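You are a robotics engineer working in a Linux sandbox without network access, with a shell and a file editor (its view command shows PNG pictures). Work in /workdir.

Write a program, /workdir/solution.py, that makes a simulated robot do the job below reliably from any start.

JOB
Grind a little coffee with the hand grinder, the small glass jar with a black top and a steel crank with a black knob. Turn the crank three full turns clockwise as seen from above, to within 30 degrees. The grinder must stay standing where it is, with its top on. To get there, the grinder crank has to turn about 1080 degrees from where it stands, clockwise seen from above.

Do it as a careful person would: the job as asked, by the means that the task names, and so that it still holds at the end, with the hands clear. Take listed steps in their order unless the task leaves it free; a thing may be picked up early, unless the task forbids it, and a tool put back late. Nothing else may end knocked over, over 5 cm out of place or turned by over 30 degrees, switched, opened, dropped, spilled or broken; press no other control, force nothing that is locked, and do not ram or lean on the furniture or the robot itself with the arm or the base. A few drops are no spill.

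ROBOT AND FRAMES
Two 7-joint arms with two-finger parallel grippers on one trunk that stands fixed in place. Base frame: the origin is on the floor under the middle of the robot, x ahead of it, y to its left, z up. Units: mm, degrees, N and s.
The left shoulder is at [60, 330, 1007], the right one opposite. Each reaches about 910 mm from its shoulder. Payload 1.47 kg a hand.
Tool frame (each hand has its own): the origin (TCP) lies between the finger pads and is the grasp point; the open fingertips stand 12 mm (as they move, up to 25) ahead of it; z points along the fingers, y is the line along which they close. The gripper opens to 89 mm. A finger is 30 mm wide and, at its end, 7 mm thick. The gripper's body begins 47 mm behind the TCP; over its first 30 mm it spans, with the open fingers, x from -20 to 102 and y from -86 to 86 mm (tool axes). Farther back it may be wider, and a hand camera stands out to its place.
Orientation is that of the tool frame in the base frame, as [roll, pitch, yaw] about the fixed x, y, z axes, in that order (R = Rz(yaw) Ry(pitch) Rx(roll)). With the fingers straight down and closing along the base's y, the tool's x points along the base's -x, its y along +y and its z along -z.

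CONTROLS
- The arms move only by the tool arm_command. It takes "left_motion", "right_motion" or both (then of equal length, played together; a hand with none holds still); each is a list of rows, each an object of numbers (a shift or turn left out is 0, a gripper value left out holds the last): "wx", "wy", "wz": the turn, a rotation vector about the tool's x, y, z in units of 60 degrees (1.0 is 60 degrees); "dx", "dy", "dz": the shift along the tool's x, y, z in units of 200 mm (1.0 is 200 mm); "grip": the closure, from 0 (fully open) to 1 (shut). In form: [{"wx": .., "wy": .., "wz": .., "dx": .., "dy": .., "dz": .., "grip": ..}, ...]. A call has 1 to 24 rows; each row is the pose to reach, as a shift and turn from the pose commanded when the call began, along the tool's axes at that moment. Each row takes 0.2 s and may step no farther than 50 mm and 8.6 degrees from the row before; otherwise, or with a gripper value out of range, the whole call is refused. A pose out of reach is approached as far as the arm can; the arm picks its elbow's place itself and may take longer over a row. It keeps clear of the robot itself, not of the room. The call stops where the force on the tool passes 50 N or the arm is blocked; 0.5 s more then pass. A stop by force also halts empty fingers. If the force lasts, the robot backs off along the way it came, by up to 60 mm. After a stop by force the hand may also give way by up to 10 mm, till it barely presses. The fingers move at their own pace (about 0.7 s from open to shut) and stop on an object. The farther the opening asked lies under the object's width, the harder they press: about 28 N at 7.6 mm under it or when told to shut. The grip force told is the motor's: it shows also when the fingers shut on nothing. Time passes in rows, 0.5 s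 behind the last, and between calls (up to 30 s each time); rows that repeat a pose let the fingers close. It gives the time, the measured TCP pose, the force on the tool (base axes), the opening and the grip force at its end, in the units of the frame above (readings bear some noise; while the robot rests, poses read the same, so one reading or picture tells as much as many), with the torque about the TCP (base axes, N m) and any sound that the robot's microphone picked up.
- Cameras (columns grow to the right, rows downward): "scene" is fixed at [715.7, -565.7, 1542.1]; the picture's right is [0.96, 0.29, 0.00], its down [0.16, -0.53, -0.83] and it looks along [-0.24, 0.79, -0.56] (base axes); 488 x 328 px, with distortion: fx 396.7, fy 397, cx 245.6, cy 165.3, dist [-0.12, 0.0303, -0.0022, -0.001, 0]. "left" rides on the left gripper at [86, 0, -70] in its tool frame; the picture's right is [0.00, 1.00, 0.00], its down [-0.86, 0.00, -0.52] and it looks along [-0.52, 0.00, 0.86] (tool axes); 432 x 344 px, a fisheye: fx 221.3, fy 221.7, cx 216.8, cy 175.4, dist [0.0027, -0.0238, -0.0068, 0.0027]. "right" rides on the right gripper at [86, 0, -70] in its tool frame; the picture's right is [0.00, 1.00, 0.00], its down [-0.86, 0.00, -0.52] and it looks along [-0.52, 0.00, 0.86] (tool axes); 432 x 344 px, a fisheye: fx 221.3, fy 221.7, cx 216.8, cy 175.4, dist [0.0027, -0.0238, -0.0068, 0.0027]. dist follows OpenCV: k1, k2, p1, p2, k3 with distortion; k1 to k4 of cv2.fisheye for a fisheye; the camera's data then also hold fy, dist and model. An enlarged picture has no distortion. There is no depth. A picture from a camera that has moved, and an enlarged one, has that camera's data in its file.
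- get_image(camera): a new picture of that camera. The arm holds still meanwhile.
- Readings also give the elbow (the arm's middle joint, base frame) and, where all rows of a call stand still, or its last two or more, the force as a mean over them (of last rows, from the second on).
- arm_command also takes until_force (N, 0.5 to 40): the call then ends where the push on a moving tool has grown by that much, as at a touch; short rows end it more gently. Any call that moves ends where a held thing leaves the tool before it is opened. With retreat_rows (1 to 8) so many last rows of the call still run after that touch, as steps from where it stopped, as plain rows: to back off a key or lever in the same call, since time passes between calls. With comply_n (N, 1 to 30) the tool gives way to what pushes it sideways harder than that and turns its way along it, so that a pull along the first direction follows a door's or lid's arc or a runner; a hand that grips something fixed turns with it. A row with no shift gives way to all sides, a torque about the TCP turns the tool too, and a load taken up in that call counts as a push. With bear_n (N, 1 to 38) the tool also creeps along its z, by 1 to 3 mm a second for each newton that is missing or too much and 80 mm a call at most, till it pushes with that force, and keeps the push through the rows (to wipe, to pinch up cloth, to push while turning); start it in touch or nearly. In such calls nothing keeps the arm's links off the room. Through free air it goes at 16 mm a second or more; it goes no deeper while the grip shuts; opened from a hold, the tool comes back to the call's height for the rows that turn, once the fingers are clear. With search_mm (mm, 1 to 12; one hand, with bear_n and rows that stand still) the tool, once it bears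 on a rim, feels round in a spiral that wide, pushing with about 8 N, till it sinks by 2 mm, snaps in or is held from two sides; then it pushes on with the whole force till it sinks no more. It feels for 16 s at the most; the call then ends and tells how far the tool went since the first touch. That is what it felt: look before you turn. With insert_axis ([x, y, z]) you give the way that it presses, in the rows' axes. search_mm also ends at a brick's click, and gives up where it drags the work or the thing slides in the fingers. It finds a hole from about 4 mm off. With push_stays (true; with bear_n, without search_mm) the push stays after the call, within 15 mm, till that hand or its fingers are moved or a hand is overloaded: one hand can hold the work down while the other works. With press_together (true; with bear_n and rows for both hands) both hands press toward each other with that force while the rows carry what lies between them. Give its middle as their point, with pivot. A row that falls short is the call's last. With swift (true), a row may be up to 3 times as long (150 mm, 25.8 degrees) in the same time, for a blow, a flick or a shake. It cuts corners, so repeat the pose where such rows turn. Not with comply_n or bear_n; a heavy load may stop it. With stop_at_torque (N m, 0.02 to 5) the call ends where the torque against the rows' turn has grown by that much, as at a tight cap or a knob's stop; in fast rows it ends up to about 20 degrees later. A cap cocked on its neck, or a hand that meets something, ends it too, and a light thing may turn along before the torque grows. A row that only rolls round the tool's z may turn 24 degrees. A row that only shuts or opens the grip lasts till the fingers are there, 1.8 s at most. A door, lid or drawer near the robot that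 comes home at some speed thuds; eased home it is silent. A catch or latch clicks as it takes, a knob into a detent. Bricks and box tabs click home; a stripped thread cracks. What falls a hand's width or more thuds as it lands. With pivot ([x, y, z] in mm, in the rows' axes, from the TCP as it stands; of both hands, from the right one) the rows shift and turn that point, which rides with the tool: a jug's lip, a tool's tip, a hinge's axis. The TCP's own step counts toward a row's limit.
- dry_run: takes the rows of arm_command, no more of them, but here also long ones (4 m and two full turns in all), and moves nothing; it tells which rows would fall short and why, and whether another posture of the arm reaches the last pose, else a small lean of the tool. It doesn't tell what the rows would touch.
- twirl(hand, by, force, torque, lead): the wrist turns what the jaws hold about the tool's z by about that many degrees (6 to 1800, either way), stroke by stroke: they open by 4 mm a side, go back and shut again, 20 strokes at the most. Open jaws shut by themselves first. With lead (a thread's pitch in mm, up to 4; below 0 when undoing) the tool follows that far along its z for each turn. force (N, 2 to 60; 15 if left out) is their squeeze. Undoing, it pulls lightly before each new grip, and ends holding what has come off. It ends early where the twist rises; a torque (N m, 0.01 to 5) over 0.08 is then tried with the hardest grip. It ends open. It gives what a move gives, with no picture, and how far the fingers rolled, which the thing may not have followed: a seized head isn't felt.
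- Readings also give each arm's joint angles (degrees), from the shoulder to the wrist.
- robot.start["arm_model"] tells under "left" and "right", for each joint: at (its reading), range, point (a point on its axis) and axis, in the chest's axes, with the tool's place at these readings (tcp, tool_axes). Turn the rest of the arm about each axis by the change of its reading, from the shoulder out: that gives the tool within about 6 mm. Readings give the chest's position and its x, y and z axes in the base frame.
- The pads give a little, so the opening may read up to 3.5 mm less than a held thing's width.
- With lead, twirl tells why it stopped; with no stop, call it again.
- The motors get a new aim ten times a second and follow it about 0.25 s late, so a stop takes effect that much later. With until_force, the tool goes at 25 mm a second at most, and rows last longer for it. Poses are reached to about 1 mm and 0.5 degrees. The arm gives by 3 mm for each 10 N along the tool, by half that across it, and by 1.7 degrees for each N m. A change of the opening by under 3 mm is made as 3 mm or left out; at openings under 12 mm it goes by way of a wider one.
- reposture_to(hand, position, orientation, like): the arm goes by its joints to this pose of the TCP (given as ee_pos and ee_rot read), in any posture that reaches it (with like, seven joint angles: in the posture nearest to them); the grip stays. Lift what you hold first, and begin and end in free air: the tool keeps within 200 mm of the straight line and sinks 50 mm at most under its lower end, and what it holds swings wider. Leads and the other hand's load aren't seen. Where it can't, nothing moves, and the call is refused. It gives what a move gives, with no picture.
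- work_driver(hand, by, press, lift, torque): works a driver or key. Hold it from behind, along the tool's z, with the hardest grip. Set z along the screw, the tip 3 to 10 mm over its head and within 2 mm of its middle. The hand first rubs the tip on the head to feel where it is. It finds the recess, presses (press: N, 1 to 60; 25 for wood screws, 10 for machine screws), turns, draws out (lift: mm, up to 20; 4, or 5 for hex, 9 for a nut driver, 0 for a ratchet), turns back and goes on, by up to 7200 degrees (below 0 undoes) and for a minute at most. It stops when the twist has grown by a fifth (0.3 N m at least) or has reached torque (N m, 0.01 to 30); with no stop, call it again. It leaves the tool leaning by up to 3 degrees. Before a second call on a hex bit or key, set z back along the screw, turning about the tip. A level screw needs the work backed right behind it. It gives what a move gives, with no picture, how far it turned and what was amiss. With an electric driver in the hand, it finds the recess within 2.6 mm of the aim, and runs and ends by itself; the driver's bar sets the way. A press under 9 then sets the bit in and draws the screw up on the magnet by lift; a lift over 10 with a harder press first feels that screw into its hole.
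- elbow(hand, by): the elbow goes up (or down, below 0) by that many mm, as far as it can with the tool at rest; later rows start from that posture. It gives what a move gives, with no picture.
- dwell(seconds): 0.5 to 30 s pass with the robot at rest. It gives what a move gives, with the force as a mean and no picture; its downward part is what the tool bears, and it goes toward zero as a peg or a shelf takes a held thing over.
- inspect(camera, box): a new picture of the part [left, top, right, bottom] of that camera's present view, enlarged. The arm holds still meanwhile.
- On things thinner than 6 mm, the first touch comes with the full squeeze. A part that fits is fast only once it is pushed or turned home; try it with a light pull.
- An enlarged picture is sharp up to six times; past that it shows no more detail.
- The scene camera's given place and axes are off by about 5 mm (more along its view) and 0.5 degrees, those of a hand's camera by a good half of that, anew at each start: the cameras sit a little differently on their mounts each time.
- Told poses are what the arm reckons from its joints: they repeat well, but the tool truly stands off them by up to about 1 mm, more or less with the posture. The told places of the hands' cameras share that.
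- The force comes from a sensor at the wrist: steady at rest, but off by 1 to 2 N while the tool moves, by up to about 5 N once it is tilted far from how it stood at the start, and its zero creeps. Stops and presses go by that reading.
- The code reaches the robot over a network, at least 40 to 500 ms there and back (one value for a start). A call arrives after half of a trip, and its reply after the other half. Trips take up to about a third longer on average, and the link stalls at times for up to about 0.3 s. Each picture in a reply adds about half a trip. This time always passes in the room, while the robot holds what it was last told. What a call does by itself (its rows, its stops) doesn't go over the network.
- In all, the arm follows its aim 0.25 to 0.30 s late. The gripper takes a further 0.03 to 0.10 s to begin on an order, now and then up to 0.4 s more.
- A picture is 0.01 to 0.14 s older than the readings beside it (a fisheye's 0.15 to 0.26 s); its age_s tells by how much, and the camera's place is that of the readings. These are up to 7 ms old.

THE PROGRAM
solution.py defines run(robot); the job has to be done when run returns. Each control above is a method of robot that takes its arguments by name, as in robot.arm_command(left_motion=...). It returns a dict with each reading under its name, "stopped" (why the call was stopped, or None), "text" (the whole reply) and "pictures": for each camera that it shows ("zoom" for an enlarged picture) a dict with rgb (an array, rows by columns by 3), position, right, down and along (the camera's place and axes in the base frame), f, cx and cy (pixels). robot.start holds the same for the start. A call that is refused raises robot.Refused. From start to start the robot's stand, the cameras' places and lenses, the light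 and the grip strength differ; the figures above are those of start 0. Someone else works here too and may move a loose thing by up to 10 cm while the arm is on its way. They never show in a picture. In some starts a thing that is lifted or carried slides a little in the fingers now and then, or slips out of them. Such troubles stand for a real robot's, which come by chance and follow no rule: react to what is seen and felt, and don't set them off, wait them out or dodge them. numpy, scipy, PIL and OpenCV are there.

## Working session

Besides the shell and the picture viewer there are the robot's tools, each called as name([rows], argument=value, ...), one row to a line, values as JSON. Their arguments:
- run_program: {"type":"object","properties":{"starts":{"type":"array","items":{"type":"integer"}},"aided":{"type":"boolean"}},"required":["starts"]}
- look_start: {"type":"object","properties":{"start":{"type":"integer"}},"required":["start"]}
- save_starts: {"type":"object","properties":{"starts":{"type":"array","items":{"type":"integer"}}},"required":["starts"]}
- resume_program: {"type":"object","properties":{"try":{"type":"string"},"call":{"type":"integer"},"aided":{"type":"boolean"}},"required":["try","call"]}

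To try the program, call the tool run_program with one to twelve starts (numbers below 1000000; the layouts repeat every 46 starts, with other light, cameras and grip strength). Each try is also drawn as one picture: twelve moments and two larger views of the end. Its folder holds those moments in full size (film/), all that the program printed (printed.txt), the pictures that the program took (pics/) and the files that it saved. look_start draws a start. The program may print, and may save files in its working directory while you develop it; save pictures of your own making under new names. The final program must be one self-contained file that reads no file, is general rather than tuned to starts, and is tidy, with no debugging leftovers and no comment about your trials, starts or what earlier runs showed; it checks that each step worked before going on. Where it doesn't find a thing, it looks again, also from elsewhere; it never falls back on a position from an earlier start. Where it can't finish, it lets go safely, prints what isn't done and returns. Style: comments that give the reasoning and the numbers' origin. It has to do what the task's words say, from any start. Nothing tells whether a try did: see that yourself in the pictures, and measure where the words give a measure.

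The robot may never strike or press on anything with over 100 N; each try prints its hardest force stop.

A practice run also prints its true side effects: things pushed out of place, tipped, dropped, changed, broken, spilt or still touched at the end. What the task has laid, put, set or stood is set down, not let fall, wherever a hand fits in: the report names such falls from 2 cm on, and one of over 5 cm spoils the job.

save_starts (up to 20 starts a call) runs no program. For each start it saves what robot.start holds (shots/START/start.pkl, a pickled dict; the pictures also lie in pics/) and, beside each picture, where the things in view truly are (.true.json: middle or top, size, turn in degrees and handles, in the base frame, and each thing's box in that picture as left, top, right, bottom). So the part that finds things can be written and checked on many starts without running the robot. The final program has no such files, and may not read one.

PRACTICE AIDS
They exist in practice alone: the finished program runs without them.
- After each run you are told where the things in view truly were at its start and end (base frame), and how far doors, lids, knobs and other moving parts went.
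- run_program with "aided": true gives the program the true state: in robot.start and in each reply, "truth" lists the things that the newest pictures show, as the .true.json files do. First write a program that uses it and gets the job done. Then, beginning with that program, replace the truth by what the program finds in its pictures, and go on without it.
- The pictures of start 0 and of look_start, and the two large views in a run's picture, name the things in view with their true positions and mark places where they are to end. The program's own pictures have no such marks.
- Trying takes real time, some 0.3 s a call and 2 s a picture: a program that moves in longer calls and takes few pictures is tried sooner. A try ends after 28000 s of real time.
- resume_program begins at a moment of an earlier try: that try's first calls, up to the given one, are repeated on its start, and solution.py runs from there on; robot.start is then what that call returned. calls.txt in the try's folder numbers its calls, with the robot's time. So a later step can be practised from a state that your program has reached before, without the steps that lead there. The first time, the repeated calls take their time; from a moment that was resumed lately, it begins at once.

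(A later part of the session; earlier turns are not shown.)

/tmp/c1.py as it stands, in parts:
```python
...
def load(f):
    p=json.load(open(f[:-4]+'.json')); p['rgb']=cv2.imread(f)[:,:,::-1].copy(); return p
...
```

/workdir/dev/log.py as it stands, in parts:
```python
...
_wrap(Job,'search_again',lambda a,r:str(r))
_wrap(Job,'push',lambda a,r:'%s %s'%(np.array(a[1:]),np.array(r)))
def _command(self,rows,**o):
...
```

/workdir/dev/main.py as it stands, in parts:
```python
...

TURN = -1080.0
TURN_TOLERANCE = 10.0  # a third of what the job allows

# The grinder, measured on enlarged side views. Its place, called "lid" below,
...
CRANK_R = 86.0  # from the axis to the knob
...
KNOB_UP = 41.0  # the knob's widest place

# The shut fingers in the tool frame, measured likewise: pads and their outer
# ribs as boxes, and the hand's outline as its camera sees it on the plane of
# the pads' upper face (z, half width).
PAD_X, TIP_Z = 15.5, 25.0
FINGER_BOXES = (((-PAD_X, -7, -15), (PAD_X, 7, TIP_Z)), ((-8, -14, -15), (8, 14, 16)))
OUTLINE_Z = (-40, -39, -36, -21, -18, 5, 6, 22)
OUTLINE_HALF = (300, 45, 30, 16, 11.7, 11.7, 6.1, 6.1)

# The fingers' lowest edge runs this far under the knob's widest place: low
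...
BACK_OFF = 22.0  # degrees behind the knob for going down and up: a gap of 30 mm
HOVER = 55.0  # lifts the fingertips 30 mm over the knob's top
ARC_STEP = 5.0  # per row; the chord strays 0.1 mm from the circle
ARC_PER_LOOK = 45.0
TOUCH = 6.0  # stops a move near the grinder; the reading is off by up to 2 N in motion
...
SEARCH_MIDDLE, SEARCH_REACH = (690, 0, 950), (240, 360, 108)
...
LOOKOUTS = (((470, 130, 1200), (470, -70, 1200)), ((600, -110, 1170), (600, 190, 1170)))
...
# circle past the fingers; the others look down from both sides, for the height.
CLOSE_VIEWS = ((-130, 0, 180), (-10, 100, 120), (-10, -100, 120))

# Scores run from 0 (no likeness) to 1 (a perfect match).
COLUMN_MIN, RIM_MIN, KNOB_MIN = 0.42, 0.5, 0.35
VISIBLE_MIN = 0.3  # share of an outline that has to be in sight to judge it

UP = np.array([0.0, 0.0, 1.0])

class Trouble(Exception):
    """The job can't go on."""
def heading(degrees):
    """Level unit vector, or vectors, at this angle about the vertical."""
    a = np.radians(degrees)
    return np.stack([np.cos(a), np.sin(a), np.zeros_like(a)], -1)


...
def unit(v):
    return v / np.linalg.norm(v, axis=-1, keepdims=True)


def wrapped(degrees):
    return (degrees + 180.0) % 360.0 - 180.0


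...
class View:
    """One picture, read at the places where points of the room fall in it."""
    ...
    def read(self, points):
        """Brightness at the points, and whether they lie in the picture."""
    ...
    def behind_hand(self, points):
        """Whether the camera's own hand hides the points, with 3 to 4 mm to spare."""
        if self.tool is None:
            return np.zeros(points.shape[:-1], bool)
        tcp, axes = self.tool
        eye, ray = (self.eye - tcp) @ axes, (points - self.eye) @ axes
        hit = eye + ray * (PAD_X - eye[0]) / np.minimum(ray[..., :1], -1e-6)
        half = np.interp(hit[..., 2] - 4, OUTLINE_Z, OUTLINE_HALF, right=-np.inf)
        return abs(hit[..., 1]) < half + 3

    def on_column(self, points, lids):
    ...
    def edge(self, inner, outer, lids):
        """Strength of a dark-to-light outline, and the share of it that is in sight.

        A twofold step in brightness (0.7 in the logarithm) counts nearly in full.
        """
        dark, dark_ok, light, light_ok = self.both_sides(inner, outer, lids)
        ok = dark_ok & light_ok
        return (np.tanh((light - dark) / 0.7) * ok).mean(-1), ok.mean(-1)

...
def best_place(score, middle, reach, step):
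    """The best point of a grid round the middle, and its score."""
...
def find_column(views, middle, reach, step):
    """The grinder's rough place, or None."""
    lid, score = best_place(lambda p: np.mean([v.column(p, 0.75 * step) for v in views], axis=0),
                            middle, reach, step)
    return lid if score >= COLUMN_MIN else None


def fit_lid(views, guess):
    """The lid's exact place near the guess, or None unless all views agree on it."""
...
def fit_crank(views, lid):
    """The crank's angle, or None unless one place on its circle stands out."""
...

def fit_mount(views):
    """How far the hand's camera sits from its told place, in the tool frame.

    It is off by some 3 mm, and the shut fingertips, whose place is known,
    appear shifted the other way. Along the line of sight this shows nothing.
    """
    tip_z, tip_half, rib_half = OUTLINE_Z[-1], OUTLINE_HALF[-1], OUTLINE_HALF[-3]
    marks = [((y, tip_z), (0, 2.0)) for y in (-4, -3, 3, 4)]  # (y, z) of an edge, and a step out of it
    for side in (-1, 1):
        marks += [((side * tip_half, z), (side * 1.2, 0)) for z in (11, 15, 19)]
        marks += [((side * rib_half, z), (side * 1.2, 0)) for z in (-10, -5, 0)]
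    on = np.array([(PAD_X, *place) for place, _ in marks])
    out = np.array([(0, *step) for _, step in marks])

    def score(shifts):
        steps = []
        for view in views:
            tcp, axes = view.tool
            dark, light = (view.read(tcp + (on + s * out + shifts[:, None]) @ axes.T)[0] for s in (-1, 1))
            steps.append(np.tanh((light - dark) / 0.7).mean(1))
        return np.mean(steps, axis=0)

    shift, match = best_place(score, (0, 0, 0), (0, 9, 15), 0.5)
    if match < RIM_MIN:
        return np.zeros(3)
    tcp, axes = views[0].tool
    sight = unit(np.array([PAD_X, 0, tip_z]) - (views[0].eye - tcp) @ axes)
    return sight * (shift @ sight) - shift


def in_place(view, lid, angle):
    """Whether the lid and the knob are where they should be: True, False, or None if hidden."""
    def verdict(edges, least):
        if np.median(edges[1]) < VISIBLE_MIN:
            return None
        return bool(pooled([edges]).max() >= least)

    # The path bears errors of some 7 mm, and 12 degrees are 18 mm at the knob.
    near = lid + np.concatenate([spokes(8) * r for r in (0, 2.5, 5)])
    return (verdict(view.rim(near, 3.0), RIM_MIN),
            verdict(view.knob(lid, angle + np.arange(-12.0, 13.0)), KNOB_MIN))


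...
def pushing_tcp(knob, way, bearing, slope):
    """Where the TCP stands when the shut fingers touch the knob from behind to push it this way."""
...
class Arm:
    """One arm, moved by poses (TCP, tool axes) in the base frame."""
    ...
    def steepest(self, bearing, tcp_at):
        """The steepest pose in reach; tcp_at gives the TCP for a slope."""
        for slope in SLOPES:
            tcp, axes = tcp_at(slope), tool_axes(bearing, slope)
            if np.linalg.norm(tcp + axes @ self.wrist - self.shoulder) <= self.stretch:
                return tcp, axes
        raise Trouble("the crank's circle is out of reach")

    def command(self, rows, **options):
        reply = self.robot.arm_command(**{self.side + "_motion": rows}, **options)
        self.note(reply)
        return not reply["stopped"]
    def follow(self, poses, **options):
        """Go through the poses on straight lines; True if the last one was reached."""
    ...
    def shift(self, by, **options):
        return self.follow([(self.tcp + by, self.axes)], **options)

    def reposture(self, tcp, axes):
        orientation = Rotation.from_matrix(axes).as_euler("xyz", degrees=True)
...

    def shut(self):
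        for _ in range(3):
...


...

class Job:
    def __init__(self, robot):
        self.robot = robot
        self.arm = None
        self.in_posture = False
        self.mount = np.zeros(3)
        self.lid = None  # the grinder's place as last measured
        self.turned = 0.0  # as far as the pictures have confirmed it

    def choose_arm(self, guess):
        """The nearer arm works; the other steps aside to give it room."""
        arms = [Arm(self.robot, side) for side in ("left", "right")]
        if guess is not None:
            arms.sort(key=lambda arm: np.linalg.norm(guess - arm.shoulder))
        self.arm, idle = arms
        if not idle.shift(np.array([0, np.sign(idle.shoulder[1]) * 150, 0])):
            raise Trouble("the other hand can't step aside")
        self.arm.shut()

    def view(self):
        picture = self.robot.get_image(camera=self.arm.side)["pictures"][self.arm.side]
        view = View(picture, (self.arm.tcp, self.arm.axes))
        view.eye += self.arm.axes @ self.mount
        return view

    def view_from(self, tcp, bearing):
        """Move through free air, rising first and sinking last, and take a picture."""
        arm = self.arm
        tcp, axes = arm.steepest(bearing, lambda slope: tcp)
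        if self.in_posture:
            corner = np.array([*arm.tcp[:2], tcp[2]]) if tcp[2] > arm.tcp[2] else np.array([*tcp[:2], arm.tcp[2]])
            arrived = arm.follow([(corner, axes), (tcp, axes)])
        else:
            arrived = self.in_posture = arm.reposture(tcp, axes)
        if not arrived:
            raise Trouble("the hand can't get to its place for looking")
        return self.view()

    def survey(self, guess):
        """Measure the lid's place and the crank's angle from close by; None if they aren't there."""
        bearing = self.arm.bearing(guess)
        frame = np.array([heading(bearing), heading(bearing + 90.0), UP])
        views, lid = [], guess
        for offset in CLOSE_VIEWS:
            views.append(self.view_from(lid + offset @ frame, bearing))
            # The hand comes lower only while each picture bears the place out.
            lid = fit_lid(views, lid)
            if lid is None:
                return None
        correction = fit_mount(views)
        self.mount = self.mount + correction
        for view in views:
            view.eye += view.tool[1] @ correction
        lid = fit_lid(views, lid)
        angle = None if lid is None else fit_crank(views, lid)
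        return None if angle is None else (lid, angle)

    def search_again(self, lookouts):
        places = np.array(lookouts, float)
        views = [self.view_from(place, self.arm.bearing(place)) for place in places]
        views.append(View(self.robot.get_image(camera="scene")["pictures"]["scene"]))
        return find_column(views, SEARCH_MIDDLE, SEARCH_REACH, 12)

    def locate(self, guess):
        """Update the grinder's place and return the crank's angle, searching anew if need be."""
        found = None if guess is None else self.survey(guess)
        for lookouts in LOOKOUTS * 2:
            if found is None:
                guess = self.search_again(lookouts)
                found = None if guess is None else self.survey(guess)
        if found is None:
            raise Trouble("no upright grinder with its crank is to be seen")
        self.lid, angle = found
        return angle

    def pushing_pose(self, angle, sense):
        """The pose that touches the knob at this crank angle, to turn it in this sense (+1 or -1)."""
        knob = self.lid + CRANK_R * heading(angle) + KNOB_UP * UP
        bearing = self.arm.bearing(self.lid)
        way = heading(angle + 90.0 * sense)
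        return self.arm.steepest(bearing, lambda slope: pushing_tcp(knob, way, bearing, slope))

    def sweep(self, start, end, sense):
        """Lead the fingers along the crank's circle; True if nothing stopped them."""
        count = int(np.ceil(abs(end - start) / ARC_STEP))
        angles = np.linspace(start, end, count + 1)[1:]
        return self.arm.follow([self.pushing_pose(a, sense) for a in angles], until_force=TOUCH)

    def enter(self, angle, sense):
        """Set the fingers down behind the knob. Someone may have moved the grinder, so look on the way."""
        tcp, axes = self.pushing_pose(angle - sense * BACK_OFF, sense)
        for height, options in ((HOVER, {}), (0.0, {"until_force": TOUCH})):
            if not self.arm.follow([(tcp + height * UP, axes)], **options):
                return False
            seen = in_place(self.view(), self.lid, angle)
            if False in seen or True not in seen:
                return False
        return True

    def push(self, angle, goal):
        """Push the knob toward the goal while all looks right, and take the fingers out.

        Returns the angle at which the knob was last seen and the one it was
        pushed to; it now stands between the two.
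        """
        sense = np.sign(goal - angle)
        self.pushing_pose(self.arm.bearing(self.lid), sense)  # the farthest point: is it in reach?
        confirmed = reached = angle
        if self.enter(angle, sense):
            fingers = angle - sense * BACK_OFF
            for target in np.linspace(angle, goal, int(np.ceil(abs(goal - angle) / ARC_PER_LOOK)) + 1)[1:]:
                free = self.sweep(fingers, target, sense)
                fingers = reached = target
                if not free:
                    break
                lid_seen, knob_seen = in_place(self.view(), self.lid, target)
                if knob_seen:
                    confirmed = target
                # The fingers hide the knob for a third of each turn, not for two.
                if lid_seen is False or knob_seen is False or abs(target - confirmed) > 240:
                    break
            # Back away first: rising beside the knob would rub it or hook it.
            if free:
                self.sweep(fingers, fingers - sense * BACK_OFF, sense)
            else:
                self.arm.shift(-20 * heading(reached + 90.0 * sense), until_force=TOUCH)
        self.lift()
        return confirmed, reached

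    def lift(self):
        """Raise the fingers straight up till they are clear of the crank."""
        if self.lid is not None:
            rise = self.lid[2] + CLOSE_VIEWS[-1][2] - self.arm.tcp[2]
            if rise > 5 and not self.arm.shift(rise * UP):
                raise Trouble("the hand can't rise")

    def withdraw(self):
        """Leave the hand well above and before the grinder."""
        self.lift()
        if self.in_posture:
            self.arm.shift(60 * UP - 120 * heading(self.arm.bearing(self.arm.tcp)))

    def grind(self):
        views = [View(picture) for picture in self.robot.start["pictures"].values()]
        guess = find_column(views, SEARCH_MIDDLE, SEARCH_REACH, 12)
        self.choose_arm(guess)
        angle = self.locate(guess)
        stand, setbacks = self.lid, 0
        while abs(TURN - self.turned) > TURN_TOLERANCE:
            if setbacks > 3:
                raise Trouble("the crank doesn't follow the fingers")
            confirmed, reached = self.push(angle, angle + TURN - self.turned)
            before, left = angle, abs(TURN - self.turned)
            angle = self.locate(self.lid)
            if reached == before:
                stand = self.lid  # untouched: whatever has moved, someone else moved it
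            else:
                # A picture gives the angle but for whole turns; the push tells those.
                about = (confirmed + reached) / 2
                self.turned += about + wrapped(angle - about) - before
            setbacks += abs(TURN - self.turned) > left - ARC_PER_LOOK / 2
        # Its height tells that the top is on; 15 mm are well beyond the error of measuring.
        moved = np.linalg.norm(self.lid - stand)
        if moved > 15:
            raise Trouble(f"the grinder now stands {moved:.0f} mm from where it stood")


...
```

```bash
cd /workdir; cp dev/main.py dev/main_v1.py; python - <<'EOF'
s=open('dev/main.py').read()
def rep(a,b):
    global s
    assert s.count(a)==1,(s.count(a),a)
    s=s.replace(a,b)

rep('''TURN = -1080.0
TURN_TOLERANCE = 10.0  # a third of what the job allows
''','''TURN, TURN_ALLOWED = -1080.0, 30.0  # from the job's words
TURN_AIM = 10.0  # a greater miss is corrected; the angle is measured to about 2 degrees
''')

rep('''# The shut fingers in the tool frame, measured likewise: pads and their outer
# ribs as boxes, and the hand's outline as its camera sees it on the plane of
# the pads' upper face (z, half width).
''','''# The shut fingers in the tool frame, measured likewise: pads and their outer
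# ribs as boxes, and half the hand's outline (y, z) from the tip back, as its
# camera sees it on the plane of the pads' upper face.
''')
rep('''OUTLINE_Z = (-40, -39, -36, -21, -18, 5, 6, 22)
OUTLINE_HALF = (300, 45, 30, 16, 11.7, 11.7, 6.1, 6.1)
''','''OUTLINE = np.array([(1.5, 20.7), (5.7, 20.6), (5.7, 3.2), (11.4, 3.1), (11.4, -17.0),
                    (16.5, -27.5), (26.3, -36.9), (42.0, -40.5), (45.8, -43.8)])
''')
rep('''HOVER = 55.0  # lifts the fingertips 30 mm over the knob's top
''','''CLEAR = 120.0  # a TCP this high over the lid has its fingertips 35 mm over the knob
''')
rep('''CLOSE_VIEWS = ((-130, 0, 180), (-10, 100, 120), (-10, -100, 120))''',
    '''CLOSE_VIEWS = ((-130, 0, 180), (-10, 100, CLEAR), (-10, -100, CLEAR))''')
rep('''COLUMN_MIN, RIM_MIN, KNOB_MIN = 0.42, 0.5, 0.35''','''COLUMN_MIN, RIM_MIN, KNOB_MIN, HAND_MIN = 0.42, 0.5, 0.35, 0.5''')

rep('''        """Whether the camera's own hand hides the points, with 3 to 4 mm to spare."""''',
    '''        """Whether the camera's own hand hides the points, with 3 to 5 mm to spare."""''')
rep('''        half = np.interp(hit[..., 2] - 4, OUTLINE_Z, OUTLINE_HALF, right=-np.inf)
        return abs(hit[..., 1]) < half + 3
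''','''        half = np.interp(hit[..., 2] - 5, OUTLINE[::-1, 1], OUTLINE[::-1, 0], left=np.inf, right=-np.inf)
        return abs(hit[..., 1]) < half + 3
''')

a=s.index('def fit_mount'); b=s.index('def in_place')
s=s[:a]+'''def fit_mount(views):
    """How far the hand's camera sits from its told place, in the tool frame.

    It is off by some 3 mm, which would pass straight into the pushing height.
    The hand's known outline shows the error: by its place across the line of
    sight, and by its size along it.
    """
    corners = np.insert(OUTLINE, 0, PAD_X, axis=1)
    sides = np.diff(corners, axis=0)
    marks = np.concatenate([corners[:-1] + t * sides for t in (0.3, 0.5, 0.7)])
    outward = np.tile(unit(np.cross((1, 0, 0), sides)), (3, 1))
    marks, outward = (np.concatenate([v, v * (1, -1, 1)]) for v in (marks, outward))

    def score(errors, band):
        steps = []
        for view in views:
            tcp, axes = view.tool
            dark, light = (view.read(tcp + (marks + side * outward - errors[:, None]) @ axes.T)[0]
                           for side in (-band, band))
            steps.append(np.tanh((light - dark) / DOUBLING).mean(1))
        return np.mean(steps, axis=0)

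    error = np.zeros(3)
    for reach, step, band in ((12, 1.5, 1.5), (2, 0.5, 0.7)):
        error, match = best_place(lambda e: score(e, band), error, [reach] * 3, step)
    return error if match >= HAND_MIN else np.zeros(3)


'''+s[b:]

rep('''        """Strength of a dark-to-light outline, and the share of it that is in sight.

        A twofold step in brightness (0.7 in the logarithm) counts nearly in full.
        """
''','''        """Strength of a dark-to-light outline, and the share of it that is in sight."""
''')
rep('''np.tanh((light - dark) / 0.7) * ok''','''np.tanh((light - dark) / DOUBLING) * ok''')
rep('''VISIBLE_MIN = 0.3  # share of an outline that has to be in sight to judge it
''','''VISIBLE_MIN = 0.3  # share of an outline that has to be in sight to judge it
DOUBLING = np.log(2)  # an edge counts nearly in full once it doubles the brightness
''')

rep('''        raise Trouble("the crank's circle is out of reach")
''','''        raise Trouble("the crank's circle is out of reach")

    def pose_at(self, tcp, bearing):
        return self.steepest(bearing, lambda slope: tcp)
''')

a=s.index('class Job:')
s=s[:a]+'''class Job:
    def __init__(self, robot):
        self.robot = robot
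        self.arm = None
        self.in_posture = False
        self.mount = np.zeros(3)
        # All as last seen in a picture.
        self.lid = None
        self.angle = None
        self.turned = 0.0

    def choose_arm(self, guess):
        """The nearer arm works; the other steps aside to give it room."""
        arms = [Arm(self.robot, side) for side in ("left", "right")]
        if guess is not None:
            arms.sort(key=lambda arm: np.linalg.norm(guess - arm.shoulder))
        self.arm, idle = arms
        if not idle.shift(np.array([0, np.sign(idle.shoulder[1]) * 150, 0])):
            raise Trouble("the other hand can't step aside")
        self.arm.shut()

    def view(self):
        picture = self.robot.get_image(camera=self.arm.side)["pictures"][self.arm.side]
        view = View(picture, (self.arm.tcp, self.arm.axes))
        view.eye += self.arm.axes @ self.mount
        return view

    def view_from(self, tcp, bearing):
        """Take a picture from this place. The hand is above the crank and stays so on its way."""
        pose = self.arm.pose_at(tcp, bearing)
        if not (self.arm.follow([pose]) if self.in_posture else self.arm.reposture(*pose)):
            raise Trouble("the hand can't get to its place for looking")
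        self.in_posture = True
        return self.view()

    def survey(self, guess):
        """Measure the lid's place and the crank's angle from close by; None if they aren't there."""
        bearing = self.arm.bearing(guess)
        frame = np.array([heading(bearing), heading(bearing + 90.0), UP])
        views, lid = [], guess
        for offset in CLOSE_VIEWS:
            views.append(self.view_from(lid + offset @ frame, bearing))
            # The hand comes lower only while each picture bears the place out.
            lid = fit_lid(views, lid)
            if lid is None:
                return None
        correction = fit_mount(views)
        self.mount = self.mount + correction
        for view in views:
            view.eye += view.tool[1] @ correction
        lid = fit_lid(views, lid)
        angle = None if lid is None else fit_crank(views, lid)
        return None if angle is None else (lid, angle)

    def search_again(self, lookouts):
        places = np.array(lookouts, float)
        views = [self.view_from(place, self.arm.bearing(place)) for place in places]
        views.append(View(self.robot.get_image(camera="scene")["pictures"]["scene"]))
        return find_column(views, SEARCH_MIDDLE, SEARCH_REACH, 12)

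    def locate(self, guess):
        """Update the grinder's place and return the crank's angle, searching anew if need be."""
        found = None if guess is None else self.survey(guess)
        for lookouts in LOOKOUTS * 2:
            if found is None:
                guess = self.search_again(lookouts)
                found = None if guess is None else self.survey(guess)
        if found is None:
            raise Trouble("no upright grinder with its crank is to be seen")
        self.lid, angle = found
        return angle

    def count(self, angle):
        """Book that the knob has been pushed to this angle."""
        self.turned += angle - self.angle
        self.angle = angle

    def pushing_pose(self, angle, sense):
        """The pose that touches the knob at this crank angle, to turn it in this sense (+1 or -1)."""
        knob = self.lid + CRANK_R * heading(angle) + KNOB_UP * UP
        bearing = self.arm.bearing(self.lid)
        way = heading(angle + 90.0 * sense)
        return self.arm.steepest(bearing, lambda slope: pushing_tcp(knob, way, bearing, slope))

    def pose_over(self, tcp):
        """The pose straight above this place in which the fingers are clear of the crank."""
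        return self.arm.pose_at(np.array([*tcp[:2], self.lid[2] + CLEAR]), self.arm.bearing(self.lid))

    def sweep(self, start, end, sense):
        """Lead the fingers along the crank's circle; True if nothing stopped them."""
        count = int(np.ceil(abs(end - start) / ARC_STEP))
        angles = np.linspace(start, end, count + 1)[1:]
        return self.arm.follow([self.pushing_pose(a, sense) for a in angles], until_force=TOUCH)

    def enter(self, sense):
        """Set the fingers down behind the knob. Someone may have moved the grinder, so look on the way."""
        down = self.pushing_pose(self.angle - sense * BACK_OFF, sense)
        for pose, options in ((self.pose_over(down[0]), {}), (down, {"until_force": TOUCH})):
            if not self.arm.follow([pose], **options):
                return False
            seen = in_place(self.view(), self.lid, self.angle)
            if False in seen or True not in seen:
                return False
        return True

    def push(self, by):
        """Push the knob round by this angle, or for as long as all looks right.

        Returns the angle that the fingers got to, or None if they never touched it.
        """
        sense = np.sign(by)
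        # Don't begin unless the circle's farthest point is in reach.
        self.pose_over(self.pushing_pose(self.arm.bearing(self.lid), sense)[0])
        if not self.enter(sense):
            return None
        fingers = self.angle - sense * BACK_OFF
        for target in self.angle + np.linspace(0, by, int(np.ceil(abs(by) / ARC_PER_LOOK)) + 1)[1:]:
            if not self.sweep(fingers, target, sense):
                self.arm.shift(-20 * heading(target + 90.0 * sense), until_force=TOUCH)
                return target
            fingers = target
            lid_seen, knob_seen = in_place(self.view(), self.lid, target)
            if knob_seen:
                self.count(target)
            # The fingers hide the knob for a third of each turn, not for two.
            if lid_seen is False or knob_seen is False or abs(target - self.angle) > 240:
                break
        # Back away first: rising beside the knob would rub it or hook it.
        self.sweep(fingers, fingers - sense * BACK_OFF, sense)
        return fingers

    def lift(self):
        """Raise the fingers straight up till they are clear of the crank."""
        if self.lid is not None and self.arm.tcp[2] < self.lid[2] + CLEAR - 10:
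            if not self.arm.follow([self.pose_over(self.arm.tcp)]):
                raise Trouble("the hand can't rise")

    def withdraw(self):
        """Leave the hand well above and before the grinder."""
        self.lift()
        if self.in_posture and not self.arm.shift(60 * UP - 120 * heading(self.arm.bearing(self.arm.tcp))):
            raise Trouble("it stopped on its way back")

    def grind(self):
        views = [View(picture) for picture in self.robot.start["pictures"].values()]
        guess = find_column(views, SEARCH_MIDDLE, SEARCH_REACH, 12)
        self.choose_arm(guess)
        self.angle = self.locate(guess)
        stand, setbacks = self.lid, 0
        while abs(TURN - self.turned) > TURN_AIM and setbacks < 4:
            to_go = TURN - self.turned
            reached = self.push(to_go)
            self.lift()
            angle = self.locate(self.lid)
            if reached is None:
                # Whatever has moved since the last look, someone else moved it.
                self.angle, stand = angle, self.lid
            else:
                # A picture gives the angle but for whole turns. The knob stands
                # between where it was last seen and where the fingers got to.
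                about = (self.angle + reached) / 2
                self.count(about + wrapped(angle - about))
            setbacks += abs(TURN - self.turned) > abs(to_go) - TURN_AIM
        if abs(TURN - self.turned) > TURN_ALLOWED:
            raise Trouble("the crank doesn't follow the fingers")
        # The lid's height tells that the top is on; 15 mm are well beyond the error of measuring.
        moved = np.linalg.norm(self.lid - stand)
        if moved > 15:
            raise Trouble(f"the grinder's top is now {moved:.0f} mm from where it was")


def run(robot):
    job = Job(robot)
    try:
        job.grind()
        print(f"Done: the crank has turned {round(-job.turned)} degrees clockwise, and the grinder stands where it stood.")
    except (Trouble, robot.Refused) as why:
        print(f"Not done: {why}. The crank was last seen at {round(-job.turned)} of {round(-TURN)} degrees clockwise.")
    try:
        job.withdraw()
    except (Trouble, robot.Refused) as why:
        print(f"The hand could not be taken clear: {why}.")
'''
open('dev/main.py','w').write(s)
l=open('dev/log.py').read()
l=l.replace("'%s %s'%(np.array(a[1:]),np.array(r))","'%s -> %s angle %s turned %s'%(a[1],r,a[0].angle,a[0].turned)")
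open('dev/log.py','w').write(l)
EOF
cat dev/main.py dev/log.py > solution.py; python -c "import solution"; python /tmp/t7.py | grep -v '^  ' 
```

```text
008_start0/ [ 0.  4. -1.] [1.5 3.  0. ] [-1.  1.  0.] -42.0 
008_start1/ [-1.  5.  5.] [-0.5  2.   1. ] [0. 2. 1.] -42.0 
008_start10 [-1.  1. -3.] [ 2.5 -1.   1. ] [0. 2. 1.] -42.0 
008_start12 [ 1. -3. -2.] [-1. -3. -2.] [ 0.  0. -1.] -42.0 
008_start13 [ 4. -1. -2.] [-1.   0.5 -2.5] [ 1.  0. -1.] -42.0 
008_start14 [3. 1. 1.] [-2.   1.5 -2.5] [0. 1. 0.] -42.0 
008_start17 [1. 3. 2.] [-1.5  0.   2. ] [ 1.  3. -1.] -42.0 
008_start18 [-2.  0. -2.] [ 1.5  0.5 -0.5] [-1. -1.  0.] -42.0 
008_start2/ [ 6.  1. -2.] [-1.   3.  -0.5] [1. 0. 2.] -42.0 
008_start20 [2. 1. 4.] [-1.   1.5 -3. ] [1. 0. 0.] -42.0 
008_start6/ [ 1. -2. -6.] [ 2.  -2.5 -0.5] [ 1.  1. -1.] -42.0 
008_start8/ [5. 1. 1.] [-2.5  1.5 -0.5] [1. 0. 1.] -41.0 
[0.3 0.8 0.1] [0.7 1.1 1. ]
```

run_program(starts=[3,9,6])

```text
start 3: the program ran to its end; ended at 129 s after 69 calls; force stops 0; side effects: none; picture: runs/012_start3/film.png
truly, at the start (base frame, mm): grinder crank middle [823.0, 2.0, 963.0], turned to -0.0 degrees (shut 0.0, open 360.0)
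truly, at the end (base frame, mm): grinder crank middle [823.0, 2.0, 963.0], turned to -1079.4 degrees (shut 0.0, open 360.0); coffee grinder middle [770.0, 50.0, 906.0], turned -91.0 degrees; grinder jar middle [770.0, 50.0, 836.0], turned -91.0 degrees
truly, parts that move: grinder crank turns from 0 (shut) to 360 (open) degrees: -0 at the start, -1079.4 to -0 on the way, -1079.4 at the end; stove knob turns from 0 (shut) to 160 (open) degrees: 0 at the start, 0 to 0 on the way, 0 at the end; rice cooker lid turns from 0 (shut) to 86 (open) degrees: 86 at the start, 86 to 86 on the way, 86 at the end
  survey [774  48 938] -> (array([769,  50, 931]), np.float64(-43.0)) mount [ 0.5 -0.5  2.5]
  push -1080.0 -> -1123.0 angle -1123.0 turned -1080.0
  survey [769  50 931] -> (array([769,  50, 931]), np.float64(-42.0)) mount [ 0.  -1.   2.5]
Done: the crank has turned 1079 degrees clockwise, and the grinder stands where it stood.

start 9: the program ran to its end; ended at 132 s after 69 calls; force stops 0; side effects: none; picture: runs/012_start9/film.png
truly, at the start (base frame, mm): grinder crank middle [773.0, 2.0, 963.0], turned to -0.0 degrees (shut 0.0, open 360.0)
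truly, at the end (base frame, mm): grinder crank middle [773.0, 3.0, 963.0], turned to -1078.7 degrees (shut 0.0, open 360.0); coffee grinder middle [720.0, 50.0, 906.0], turned -91.0 degrees; grinder jar middle [720.0, 50.0, 836.0], turned -91.0 degrees
truly, parts that move: grinder crank turns from 0 (shut) to 360 (open) degrees: -0 at the start, -1078.7 to -0 on the way, -1078.7 at the end; stove knob turns from 0 (shut) to 160 (open) degrees: 0 at the start, 0 to 0 on the way, 0 at the end; rice cooker lid turns from 0 (shut) to 86 (open) degrees: 86 at the start, 86 to 86 on the way, 86 at the end
  survey [714  48 938] -> (array([719,  51, 932]), np.float64(-42.0)) mount [-1.5  0.5  5. ]
  push -1080.0 -> -1122.0 angle -1122.0 turned -1080.0
  survey [719  51 932] -> (array([719,  51, 931]), np.float64(-42.0)) mount [-1.5  1.   4.5]
Done: the crank has turned 1080 degrees clockwise, and the grinder stands where it stood.

start 6: the program ran to its end; ended at 122 s after 69 calls; force stops 0; side effects: none; picture: runs/012_start6/film.png
truly, at the start (base frame, mm): grinder crank middle [773.0, -47.0, 963.0], turned to -0.0 degrees (shut 0.0, open 360.0)
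truly, at the end (base frame, mm): grinder crank middle [773.0, -47.0, 963.0], turned to -1078.8 degrees (shut 0.0, open 360.0); coffee grinder middle [720.0, 0.0, 906.0], turned -91.0 degrees; grinder jar middle [720.0, 0.0, 836.0], turned -91.0 degrees
truly, parts that move: grinder crank turns from 0 (shut) to 360 (open) degrees: -0 at the start, -1078.8 to -0 on the way, -1078.8 at the end; stove knob turns from 0 (shut) to 160 (open) degrees: 0 at the start, 0 to 0 on the way, 0 at the end; rice cooker lid turns from 0 (shut) to 86 (open) degrees: 86 at the start, 86 to 86 on the way, 86 at the end
  survey [714   0 938] -> (array([720,   1, 931]), np.float64(-43.0)) mount [ 2.  -1.5 -1. ]
  push -1080.0 -> -1123.0 angle -1123.0 turned -1080.0
  survey [720   1 931] -> (array([720,   1, 931]), np.float64(-42.0)) mount [ 2. -2. -1.]
Done: the crank has turned 1079 degrees clockwise, and the grinder stands where it stood.
```

```bash
cd /workdir; python -c "
import json,glob
for s in (3,9,6):
    f=sorted(glob.glob(f'shots/{s}/pics/*scene.true.json'))[0]
    print([ (t['name'],t.get('yaw')) for t in (lambda j: j if isinstance(j,list) else j.get('things',j))(json.load(open(f))) if 'grinder' in t['name']])
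"
cat > dev/faults.py <<'EOF'

# ---- fault injection (development only), chosen by layout
_run=run
def run(robot):
    global TURN
    views=[View(p) for p in robot.start["pictures"].values()]
    g=find_column(views,SEARCH_MIDDLE,SEARCH_REACH,12)
    lay=int(np.argmin([np.hypot(g[0]-x,g[1]-y) for x,y in ((670,50),(720,0),(720,100),(770,50),(720,50))]))
    loc=Job.locate; n=[0]
    if lay==0:
        print('FAULT: place goes stale after the first survey by (70,-60)')
        def locate(self,guess):
            a=loc(self,guess); n[0]+=1
            if n[0]==1: self.lid=self.lid+[70,-60,0]
            return a
        Job.locate=locate
    if lay==1:
        print('FAULT: right arm; first guess 100 mm off')
        ch=Job.choose_arm
        Job.choose_arm=lambda self,guess: ch(self,guess-[0,100,0])
        def locate(self,guess):
            n[0]+=1
            return loc(self,guess-[0,100,0] if n[0]==1 else guess)
        Job.locate=locate
    if lay==2:
        print('FAULT: nothing found at first; stale by (-15,12)')
        def locate(self,guess):
            n[0]+=1
            a=loc(self,None if n[0]==1 else guess)
            if n[0]==1: self.lid=self.lid+[-15,12,0]
            return a
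        Job.locate=locate
    if lay in (3,4):
        print('FAULT: pushes cut into pieces, with an overshoot')
        push=Job.push; parts=[-75,-100,-130,-170,-230,-195,-150,-70] if lay==3 else [-50,-85,-85,-130,-160,-200,-235,-165]
        Job.push=lambda self,by: push(self,parts.pop(0) if parts else by)
    _run(robot)
EOF
cat dev/main.py dev/log.py dev/faults.py > solution.py
```

```text
[('grinder crank', None)]
[('grinder crank', None)]
[('grinder crank', None)]
```

run_program(starts=[0,1,2,3,4])

```text
start 0: the program ran to its end; ended at 174 s after 84 calls; force stops 0; side effects: none; picture: runs/013_start0/film.png
truly, at the start (base frame, mm): grinder crank middle [723.0, 3.0, 963.0], turned to -0.0 degrees (shut 0.0, open 360.0)
truly, at the end (base frame, mm): grinder crank middle [723.0, 3.0, 963.0], turned to -1079.0 degrees (shut 0.0, open 360.0); coffee grinder middle [670.0, 50.0, 906.0], turned -91.0 degrees; grinder jar middle [670.0, 50.0, 836.0], turned -91.0 degrees
truly, parts that move: grinder crank turns from 0 (shut) to 360 (open) degrees: -0 at the start, -1079 to -0 on the way, -1079 at the end; stove knob turns from 0 (shut) to 160 (open) degrees: 0 at the start, 0 to 0 on the way, 0 at the end; rice cooker lid turns from 0 (shut) to 86 (open) degrees: 86 at the start, 86 to 86 on the way, 86 at the end
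FAULT: place goes stale after the first survey by (70,-60)
  survey [666  48 938] -> (array([670,  51, 930]), np.float64(-43.0)) mount [1.5 3.  0. ]
  in_place -43 (None, False) 0.00(0.00) 0.05(1.00)
  push -1080.0 -> None angle -43.0 turned 0.0
  fit_lid 1 views -> None
  survey [740  -9 930] -> None mount [1.5 3.  0. ]
  search_again [666  48 938]
  survey [666  48 938] -> (array([670,  51, 930]), np.float64(-43.0)) mount [ 2.   3.  -0.5]
  push -1080.0 -> -1123.0 angle -1123.0 turned -1080.0
  survey [670  51 930] -> (array([670,  52, 931]), np.float64(-43.0)) mount [ 2.   2.5 -0.5]
Done: the crank has turned 1080 degrees clockwise, and the grinder stands where it stood.

start 1: the program ran to its end; ended at 81 s after 48 calls; force stops 0; side effects: none; picture: runs/013_start1/film.png
truly, at the start (base frame, mm): grinder crank middle [773.0, -47.0, 963.0], turned to -0.0 degrees (shut 0.0, open 360.0)
truly, at the end (base frame, mm): grinder crank middle [773.0, -47.0, 963.0], turned to -0.0 degrees (shut 0.0, open 360.0); coffee grinder middle [720.0, 0.0, 906.0], turned -90.0 degrees; grinder jar middle [720.0, 0.0, 836.0], turned -90.0 degrees; rice cooker plug middle [925.0, -250.0, 839.0], turned -90.0 degrees
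truly, parts that move: grinder crank turns from 0 (shut) to 360 (open) degrees: -0 at the start, -0 to -0 on the way, -0 at the end; stove knob turns from 0 (shut) to 160 (open) degrees: 0 at the start, 0 to 0 on the way, 0 at the end; rice cooker lid turns from 0 (shut) to 86 (open) degrees: 86 at the start, 86 to 86 on the way, 86 at the end
FAULT: right arm; first guess 100 mm off
  fit_lid 1 views -> None
  survey [ 714 -100  938] -> None mount [0. 0. 0.]
  search_again [714   0 926]
  survey [714   0 926] -> (array([718,   1, 931]), np.float64(-41.0)) mount [ 2.5  1.  -4.5]
  push -1080.0 -> None angle -41.0 turned 0.0
  survey [718   1 931] -> (array([719,   1, 930]), np.float64(-41.0)) mount [ 2.5  1.  -4.5]
  push -1080.0 -> None angle -41.0 turned 0.0
  survey [719   1 930] -> (array([718,   1, 929]), np.float64(-41.0)) mount [ 2.5  1.  -4.5]
  push -1080.0 -> None angle -41.0 turned 0.0
  survey [718   1 929] -> (array([719,   1, 930]), np.float64(-41.0)) mount [ 2.   1.  -4.5]
  push -1080.0 -> None angle -41.0 turned 0.0
  survey [719   1 930] -> (array([718,   2, 930]), np.float64(-41.0)) mount [ 2.5  0.5 -5. ]
Not done: the crank doesn't follow the fingers. The crank was last seen at 0 of 1080 degrees clockwise.

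start 2: the program ran to its end; ended at 178 s after 82 calls; force stops 0; side effects: none; picture: runs/013_start2/film.png
truly, at the start (base frame, mm): grinder crank middle [773.0, 52.0, 963.0], turned to -0.0 degrees (shut 0.0, open 360.0)
truly, at the end (base frame, mm): grinder crank middle [773.0, 53.0, 963.0], turned to -1078.8 degrees (shut 0.0, open 360.0); coffee grinder middle [720.0, 100.0, 906.0], turned -91.0 degrees; grinder jar middle [720.0, 100.0, 836.0], turned -91.0 degrees
truly, parts that move: grinder crank turns from 0 (shut) to 360 (open) degrees: -0 at the start, -1078.8 to -0 on the way, -1078.8 at the end; stove knob turns from 0 (shut) to 160 (open) degrees: 0 at the start, 0 to 0 on the way, 0 at the end; rice cooker lid turns from 0 (shut) to 86 (open) degrees: 86 at the start, 86 to 86 on the way, 86 at the end
FAULT: nothing found at first; stale by (-15,12)
  search_again [726  96 938]
  survey [726  96 938] -> (array([721, 101, 932]), np.float64(-43.0)) mount [-1.5  2.  -1. ]
  in_place -43 (None, False) 0.00(0.00) 0.01(1.00)
  push -1080.0 -> None angle -43.0 turned 0.0
  survey [706 113 932] -> (array([721, 101, 933]), np.float64(-43.0)) mount [-1.   2.  -1.5]
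  push -1080.0 -> -1123.0 angle -1123.0 turned -1080.0
  survey [721 101 933] -> (array([721, 101, 931]), np.float64(-42.0)) mount [-1.   2.5 -1. ]
Done: the crank has turned 1079 degrees clockwise, and the grinder stands where it stood.

start 3: the program ran to its end; ended at 292 s after 177 calls; force stops 0; side effects: none; picture: runs/013_start3/film.png
truly, at the start (base frame, mm): grinder crank middle [823.0, 2.0, 963.0], turned to -0.0 degrees (shut 0.0, open 360.0)
truly, at the end (base frame, mm): grinder crank middle [820.0, 0.0, 963.0], turned to -1082.3 degrees (shut 0.0, open 360.0); coffee grinder middle [770.0, 50.0, 906.0], turned -91.0 degrees; grinder jar middle [770.0, 50.0, 836.0], turned -91.0 degrees
truly, parts that move: grinder crank turns from 0 (shut) to 360 (open) degrees: -0 at the start, -1113.7 to -0 on the way, -1082.3 at the end; stove knob turns from 0 (shut) to 160 (open) degrees: 0 at the start, 0 to 0 on the way, 0 at the end; rice cooker lid turns from 0 (shut) to 86 (open) degrees: 86 at the start, 86 to 86 on the way, 86 at the end
FAULT: pushes cut into pieces, with an overshoot
  survey [774  48 938] -> (array([769,  50, 931]), np.float64(-43.0)) mount [ 0.  -0.5  2.5]
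  push -75 -> -118.0 angle -43.0 turned 0.0
  survey [769  50 931] -> (array([769,  50, 931]), np.float64(-117.0)) mount [ 1.  -0.5  2. ]
  push -100 -> -217.0 angle -217.0 turned -174.0
  survey [769  50 931] -> (array([769,  50, 932]), np.float64(142.0)) mount [ 0.5 -0.5  2.5]
  push -130 -> -348.0 angle -348.0 turned -305.0
  survey [769  50 932] -> (array([769,  49, 931]), np.float64(14.0)) mount [ 0.5 -0.5  2.5]
  push -170 -> -516.0 angle -388.5 turned -345.5
  survey [769  49 931] -> (array([769,  50, 932]), np.float64(-156.0)) mount [ 0.5 -0.5  2. ]
  push -230 -> -746.0 angle -746.0 turned -703.0
  survey [769  50 932] -> (array([769,  50, 930]), np.float64(-25.0)) mount [ 0.  -1.   2.5]
  push -195 -> -940.0 angle -940.0 turned -897.0
  survey [769  50 930] -> (array([769,  50, 931]), np.float64(141.0)) mount [ 0.5 -0.5  2.5]
  push -150 -> -1089.0 angle -1089.0 turned -1046.0
  survey [769  50 931] -> (array([769,  50, 932]), np.float64(-7.0)) mount [ 1. -1.  2.]
  push -70 -> -1157.0 angle -1122.0 turned -1079.0
  survey [769  50 932] -> (array([769,  50, 931]), np.float64(-76.0)) mount [ 1.  -0.5  2. ]
  push 33.0 -> -1123.0 angle -1123.0 turned -1080.0
  survey [769  50 931] -> (array([769,  50, 932]), np.float64(-44.0)) mount [ 1.  -0.5  2. ]
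Done: the crank has turned 1081 degrees clockwise, and the grinder stands where it stood.

start 4: the program ran to its end; ended at 94 s after 57 calls; force stops 0; side effects: none; picture: runs/013_start4/film.png
truly, at the start (base frame, mm): grinder crank middle [773.0, 3.0, 963.0], turned to -0.0 degrees (shut 0.0, open 360.0)
truly, at the end (base frame, mm): grinder crank middle [716.0, -21.0, 963.0], turned to -50.9 degrees (shut 0.0, open 360.0); coffee grinder middle [720.0, 50.0, 906.0], turned -90.0 degrees; grinder jar middle [720.0, 50.0, 836.0], turned -90.0 degrees
truly, parts that move: grinder crank turns from 0 (shut) to 360 (open) degrees: -0 at the start, -50.9 to -0 on the way, -50.9 at the end; stove knob turns from 0 (shut) to 160 (open) degrees: 0 at the start, 0 to 0 on the way, 0 at the end; rice cooker lid turns from 0 (shut) to 86 (open) degrees: 86 at the start, 86 to 86 on the way, 86 at the end
FAULT: pushes cut into pieces, with an overshoot
  survey [726  48 926] -> (array([720,  54, 930]), np.float64(-43.0)) mount [-2.5  2.   4. ]
  push -50 -> -93.0 angle -43.0 turned 0.0
  survey [720  54 930] -> (array([720,  54, 931]), np.float64(-93.0)) mount [-2.5  2.   3.5]
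  push -85 -> None angle -93.0 turned -50.0
  survey [720  54 931] -> (array([720,  54, 932]), np.float64(-93.0)) mount [-1.5  2.   3. ]
  push -85 -> None angle -93.0 turned -50.0
  survey [720  54 932] -> (array([720,  54, 932]), np.float64(-93.0)) mount [-2.   2.   3.5]
  push -130 -> None angle -93.0 turned -50.0
  survey [720  54 932] -> (array([720,  54, 932]), np.float64(-93.0)) mount [-2.   1.5  3.5]
  push -160 -> None angle -93.0 turned -50.0
  survey [720  54 932] -> (array([721,  55, 932]), np.float64(-93.0)) mount [-2.   1.5  3.5]
Not done: the crank doesn't follow the fingers. The crank was last seen at 50 of 1080 degrees clockwise.
```

```bash
cd /workdir; python - <<'EOF'
s=open('dev/main.py').read()
def rep(a,b):
    global s
    assert s.count(a)==1,(s.count(a),a)
    s=s.replace(a,b)
rep('''            if not self.arm.follow([pose], **options):
                return False
            seen = in_place(self.view(), self.lid, self.angle)
            if False in seen or True not in seen:
                return False
''','''            # At some angles the hand hides both lid and knob; then the force stop alone guards the way down.
            if not self.arm.follow([pose], **options) or False in in_place(self.view(), self.lid, self.angle):
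                return False
''')
open('dev/main.py','w').write(s)
EOF
cat dev/main.py dev/log.py dev/faults.py > solution.py
```

```text
(no output)
```

run_program(starts=[1,4,6,9])

```text
start 1: the program ran to its end; ended at 148 s after 76 calls; force stops 0; side effects: none; picture: runs/014_start1/film.png
truly, at the start (base frame, mm): grinder crank middle [773.0, -47.0, 963.0], turned to -0.0 degrees (shut 0.0, open 360.0)
truly, at the end (base frame, mm): grinder crank middle [774.0, -46.0, 963.0], turned to -1078.1 degrees (shut 0.0, open 360.0); coffee grinder middle [720.0, 0.0, 906.0], turned -91.0 degrees; grinder jar middle [720.0, 0.0, 836.0], turned -91.0 degrees; rice cooker plug middle [925.0, -250.0, 839.0], turned -90.0 degrees
truly, parts that move: grinder crank turns from 0 (shut) to 360 (open) degrees: -0 at the start, -1078.1 to -0 on the way, -1078.1 at the end; stove knob turns from 0 (shut) to 160 (open) degrees: 0 at the start, 0 to 0 on the way, 0 at the end; rice cooker lid turns from 0 (shut) to 86 (open) degrees: 86 at the start, 86 to 86 on the way, 86 at the end
FAULT: right arm; first guess 100 mm off
  fit_lid 1 views -> None
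  survey [ 714 -100  938] -> None mount [0. 0. 0.]
  search_again [714   0 926]
  survey [714   0 926] -> (array([718,   2, 930]), np.float64(-42.0)) mount [ 2.5  1.  -4.5]
  push -1080.0 -> -1122.0 angle -1077.0 turned -1035.0
  survey [718   2 930] -> (array([718,   1, 930]), np.float64(-41.0)) mount [ 2.5  1.  -5. ]
Done: the crank has turned 1079 degrees clockwise, and the grinder stands where it stood.

start 4: the program ran to its end; ended at 321 s after 175 calls; force stops 0; side effects: none; picture: runs/014_start4/film.png
truly, at the start (base frame, mm): grinder crank middle [773.0, 3.0, 963.0], turned to -0.0 degrees (shut 0.0, open 360.0)
truly, at the end (base frame, mm): grinder crank middle [772.0, 2.0, 963.0], turned to -1080.1 degrees (shut 0.0, open 360.0); coffee grinder middle [720.0, 50.0, 906.0], turned -91.0 degrees; grinder jar middle [720.0, 50.0, 836.0], turned -91.0 degrees
truly, parts that move: grinder crank turns from 0 (shut) to 360 (open) degrees: -0 at the start, -1105.5 to -0 on the way, -1080.1 at the end; stove knob turns from 0 (shut) to 160 (open) degrees: 0 at the start, 0 to 0 on the way, 0 at the end; rice cooker lid turns from 0 (shut) to 86 (open) degrees: 86 at the start, 86 to 86 on the way, 86 at the end
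FAULT: pushes cut into pieces, with an overshoot
  survey [726  48 926] -> (array([720,  53, 931]), np.float64(-43.0)) mount [-1.5  2.5  3. ]
  push -50 -> -93.0 angle -43.0 turned 0.0
  survey [720  53 931] -> (array([720,  54, 932]), np.float64(-92.0)) mount [-2.  2.  3.]
  push -85 -> -177.0 angle -177.0 turned -134.0
  survey [720  54 932] -> (array([720,  54, 931]), np.float64(-177.0)) mount [-2.   2.   3.5]
  push -85 -> -262.0 angle -262.0 turned -219.0
  survey [720  54 931] -> (array([720,  54, 932]), np.float64(98.0)) mount [-2.   2.5  3. ]
  push -130 -> -392.0 angle -392.0 turned -349.0
  survey [720  54 932] -> (array([720,  53, 931]), np.float64(-31.0)) mount [-2.5  2.   3.5]
  push -160 -> -551.0 angle -551.0 turned -508.0
  survey [720  53 931] -> (array([720,  52, 932]), np.float64(169.0)) mount [-2.   2.5  3.5]
  push -200 -> -751.0 angle -751.0 turned -708.0
  survey [720  52 932] -> (array([720,  53, 932]), np.float64(-30.0)) mount [-2.   2.   3.5]
  push -235 -> -985.0 angle -985.0 turned -942.0
  survey [720  53 932] -> (array([720,  53, 932]), np.float64(96.0)) mount [-2.   2.5  3. ]
  push -165 -> -1149.0 angle -1107.75 turned -1064.75
  survey [720  53 932] -> (array([720,  53, 932]), np.float64(-69.0)) mount [-2.   2.   3.5]
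  push 26.0 -> -1123.0 angle -1123.0 turned -1080.0
  survey [720  53 932] -> (array([720,  53, 932]), np.float64(-44.0)) mount [-2.   2.5  3. ]
Done: the crank has turned 1081 degrees clockwise, and the grinder stands where it stood.

start 6: the program ran to its end; ended at 138 s after 76 calls; force stops 0; side effects: none; picture: runs/014_start6/film.png
truly, at the start (base frame, mm): grinder crank middle [773.0, -47.0, 963.0], turned to -0.0 degrees (shut 0.0, open 360.0)
truly, at the end (base frame, mm): grinder crank middle [775.0, -44.0, 963.0], turned to -1076.2 degrees (shut 0.0, open 360.0); coffee grinder middle [720.0, 0.0, 906.0], turned -91.0 degrees; grinder jar middle [720.0, 0.0, 836.0], turned -91.0 degrees; rice cooker plug middle [925.0, -250.0, 839.0], turned -90.0 degrees
truly, parts that move: grinder crank turns from 0 (shut) to 360 (open) degrees: -0 at the start, -1076.2 to -0 on the way, -1076.2 at the end; stove knob turns from 0 (shut) to 160 (open) degrees: 0 at the start, 0 to 0 on the way, 0 at the end; rice cooker lid turns from 0 (shut) to 86 (open) degrees: 86 at the start, 86 to 86 on the way, 86 at the end
FAULT: right arm; first guess 100 mm off
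  fit_lid 1 views -> None
  survey [ 714 -100  938] -> None mount [0. 0. 0.]
  search_again [714   0 938]
  survey [714   0 938] -> (array([719,   3, 934]), np.float64(-42.0)) mount [-0.5  1.5  1. ]
  push -1080.0 -> -1122.0 angle -1077.0 turned -1035.0
  survey [719   3 934] -> (array([720,   1, 931]), np.float64(-38.0)) mount [-2.   2.   2.5]
Done: the crank has turned 1076 degrees clockwise, and the grinder stands where it stood.

start 9: the program ran to its end; ended at 295 s after 175 calls; force stops 0; side effects: none; picture: runs/014_start9/film.png
truly, at the start (base frame, mm): grinder crank middle [773.0, 2.0, 963.0], turned to -0.0 degrees (shut 0.0, open 360.0)
truly, at the end (base frame, mm): grinder crank middle [770.0, -1.0, 963.0], turned to -1082.8 degrees (shut 0.0, open 360.0); coffee grinder middle [720.0, 50.0, 906.0], turned -91.0 degrees; grinder jar middle [720.0, 50.0, 836.0], turned -91.0 degrees
truly, parts that move: grinder crank turns from 0 (shut) to 360 (open) degrees: -0 at the start, -1095.4 to -0 on the way, -1082.8 at the end; stove knob turns from 0 (shut) to 160 (open) degrees: 0 at the start, 0 to 0 on the way, 0 at the end; rice cooker lid turns from 0 (shut) to 86 (open) degrees: 86 at the start, 86 to 86 on the way, 86 at the end
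FAULT: pushes cut into pieces, with an overshoot
  survey [714  48 938] -> (array([719,  51, 932]), np.float64(-43.0)) mount [-1.   0.5  4.5]
  push -50 -> -93.0 angle -43.0 turned 0.0
  survey [719  51 932] -> (array([719,  51, 932]), np.float64(-92.0)) mount [-1.5  0.5  5. ]
  push -85 -> -177.0 angle -177.0 turned -134.0
  survey [719  51 932] -> (array([719,  52, 933]), np.float64(-175.0)) mount [-1.   0.   4.5]
  push -85 -> -260.0 angle -260.0 turned -217.0
  survey [719  52 933] -> (array([719,  51, 933]), np.float64(103.0)) mount [-1.   0.5  4.5]
  push -130 -> -387.0 angle -387.0 turned -344.0
  survey [719  51 933] -> (array([719,  51, 934]), np.float64(-25.0)) mount [-1.   0.5  4.5]
  push -160 -> -545.0 angle -545.0 turned -502.0
  survey [719  51 934] -> (array([719,  51, 934]), np.float64(176.0)) mount [-1.5  0.5  5. ]
  push -200 -> -744.0 angle -744.0 turned -701.0
  survey [719  51 934] -> (array([719,  51, 933]), np.float64(-22.0)) mount [-1.5  0.5  5. ]
  push -235 -> -977.0 angle -977.0 turned -934.0
  survey [719  51 933] -> (array([719,  51, 932]), np.float64(107.0)) mount [-1.   0.   4.5]
  push -165 -> -1138.0 angle -1138.0 turned -1095.0
  survey [719  51 932] -> (array([719,  51, 934]), np.float64(-57.0)) mount [-0.5  1.   4.5]
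  push 14.0 -> -1123.0 angle -1123.0 turned -1080.0
  survey [719  51 934] -> (array([719,  51, 934]), np.float64(-44.0)) mount [-1.   0.5  4.5]
Done: the crank has turned 1081 degrees clockwise, and the grinder stands where it stood.
```

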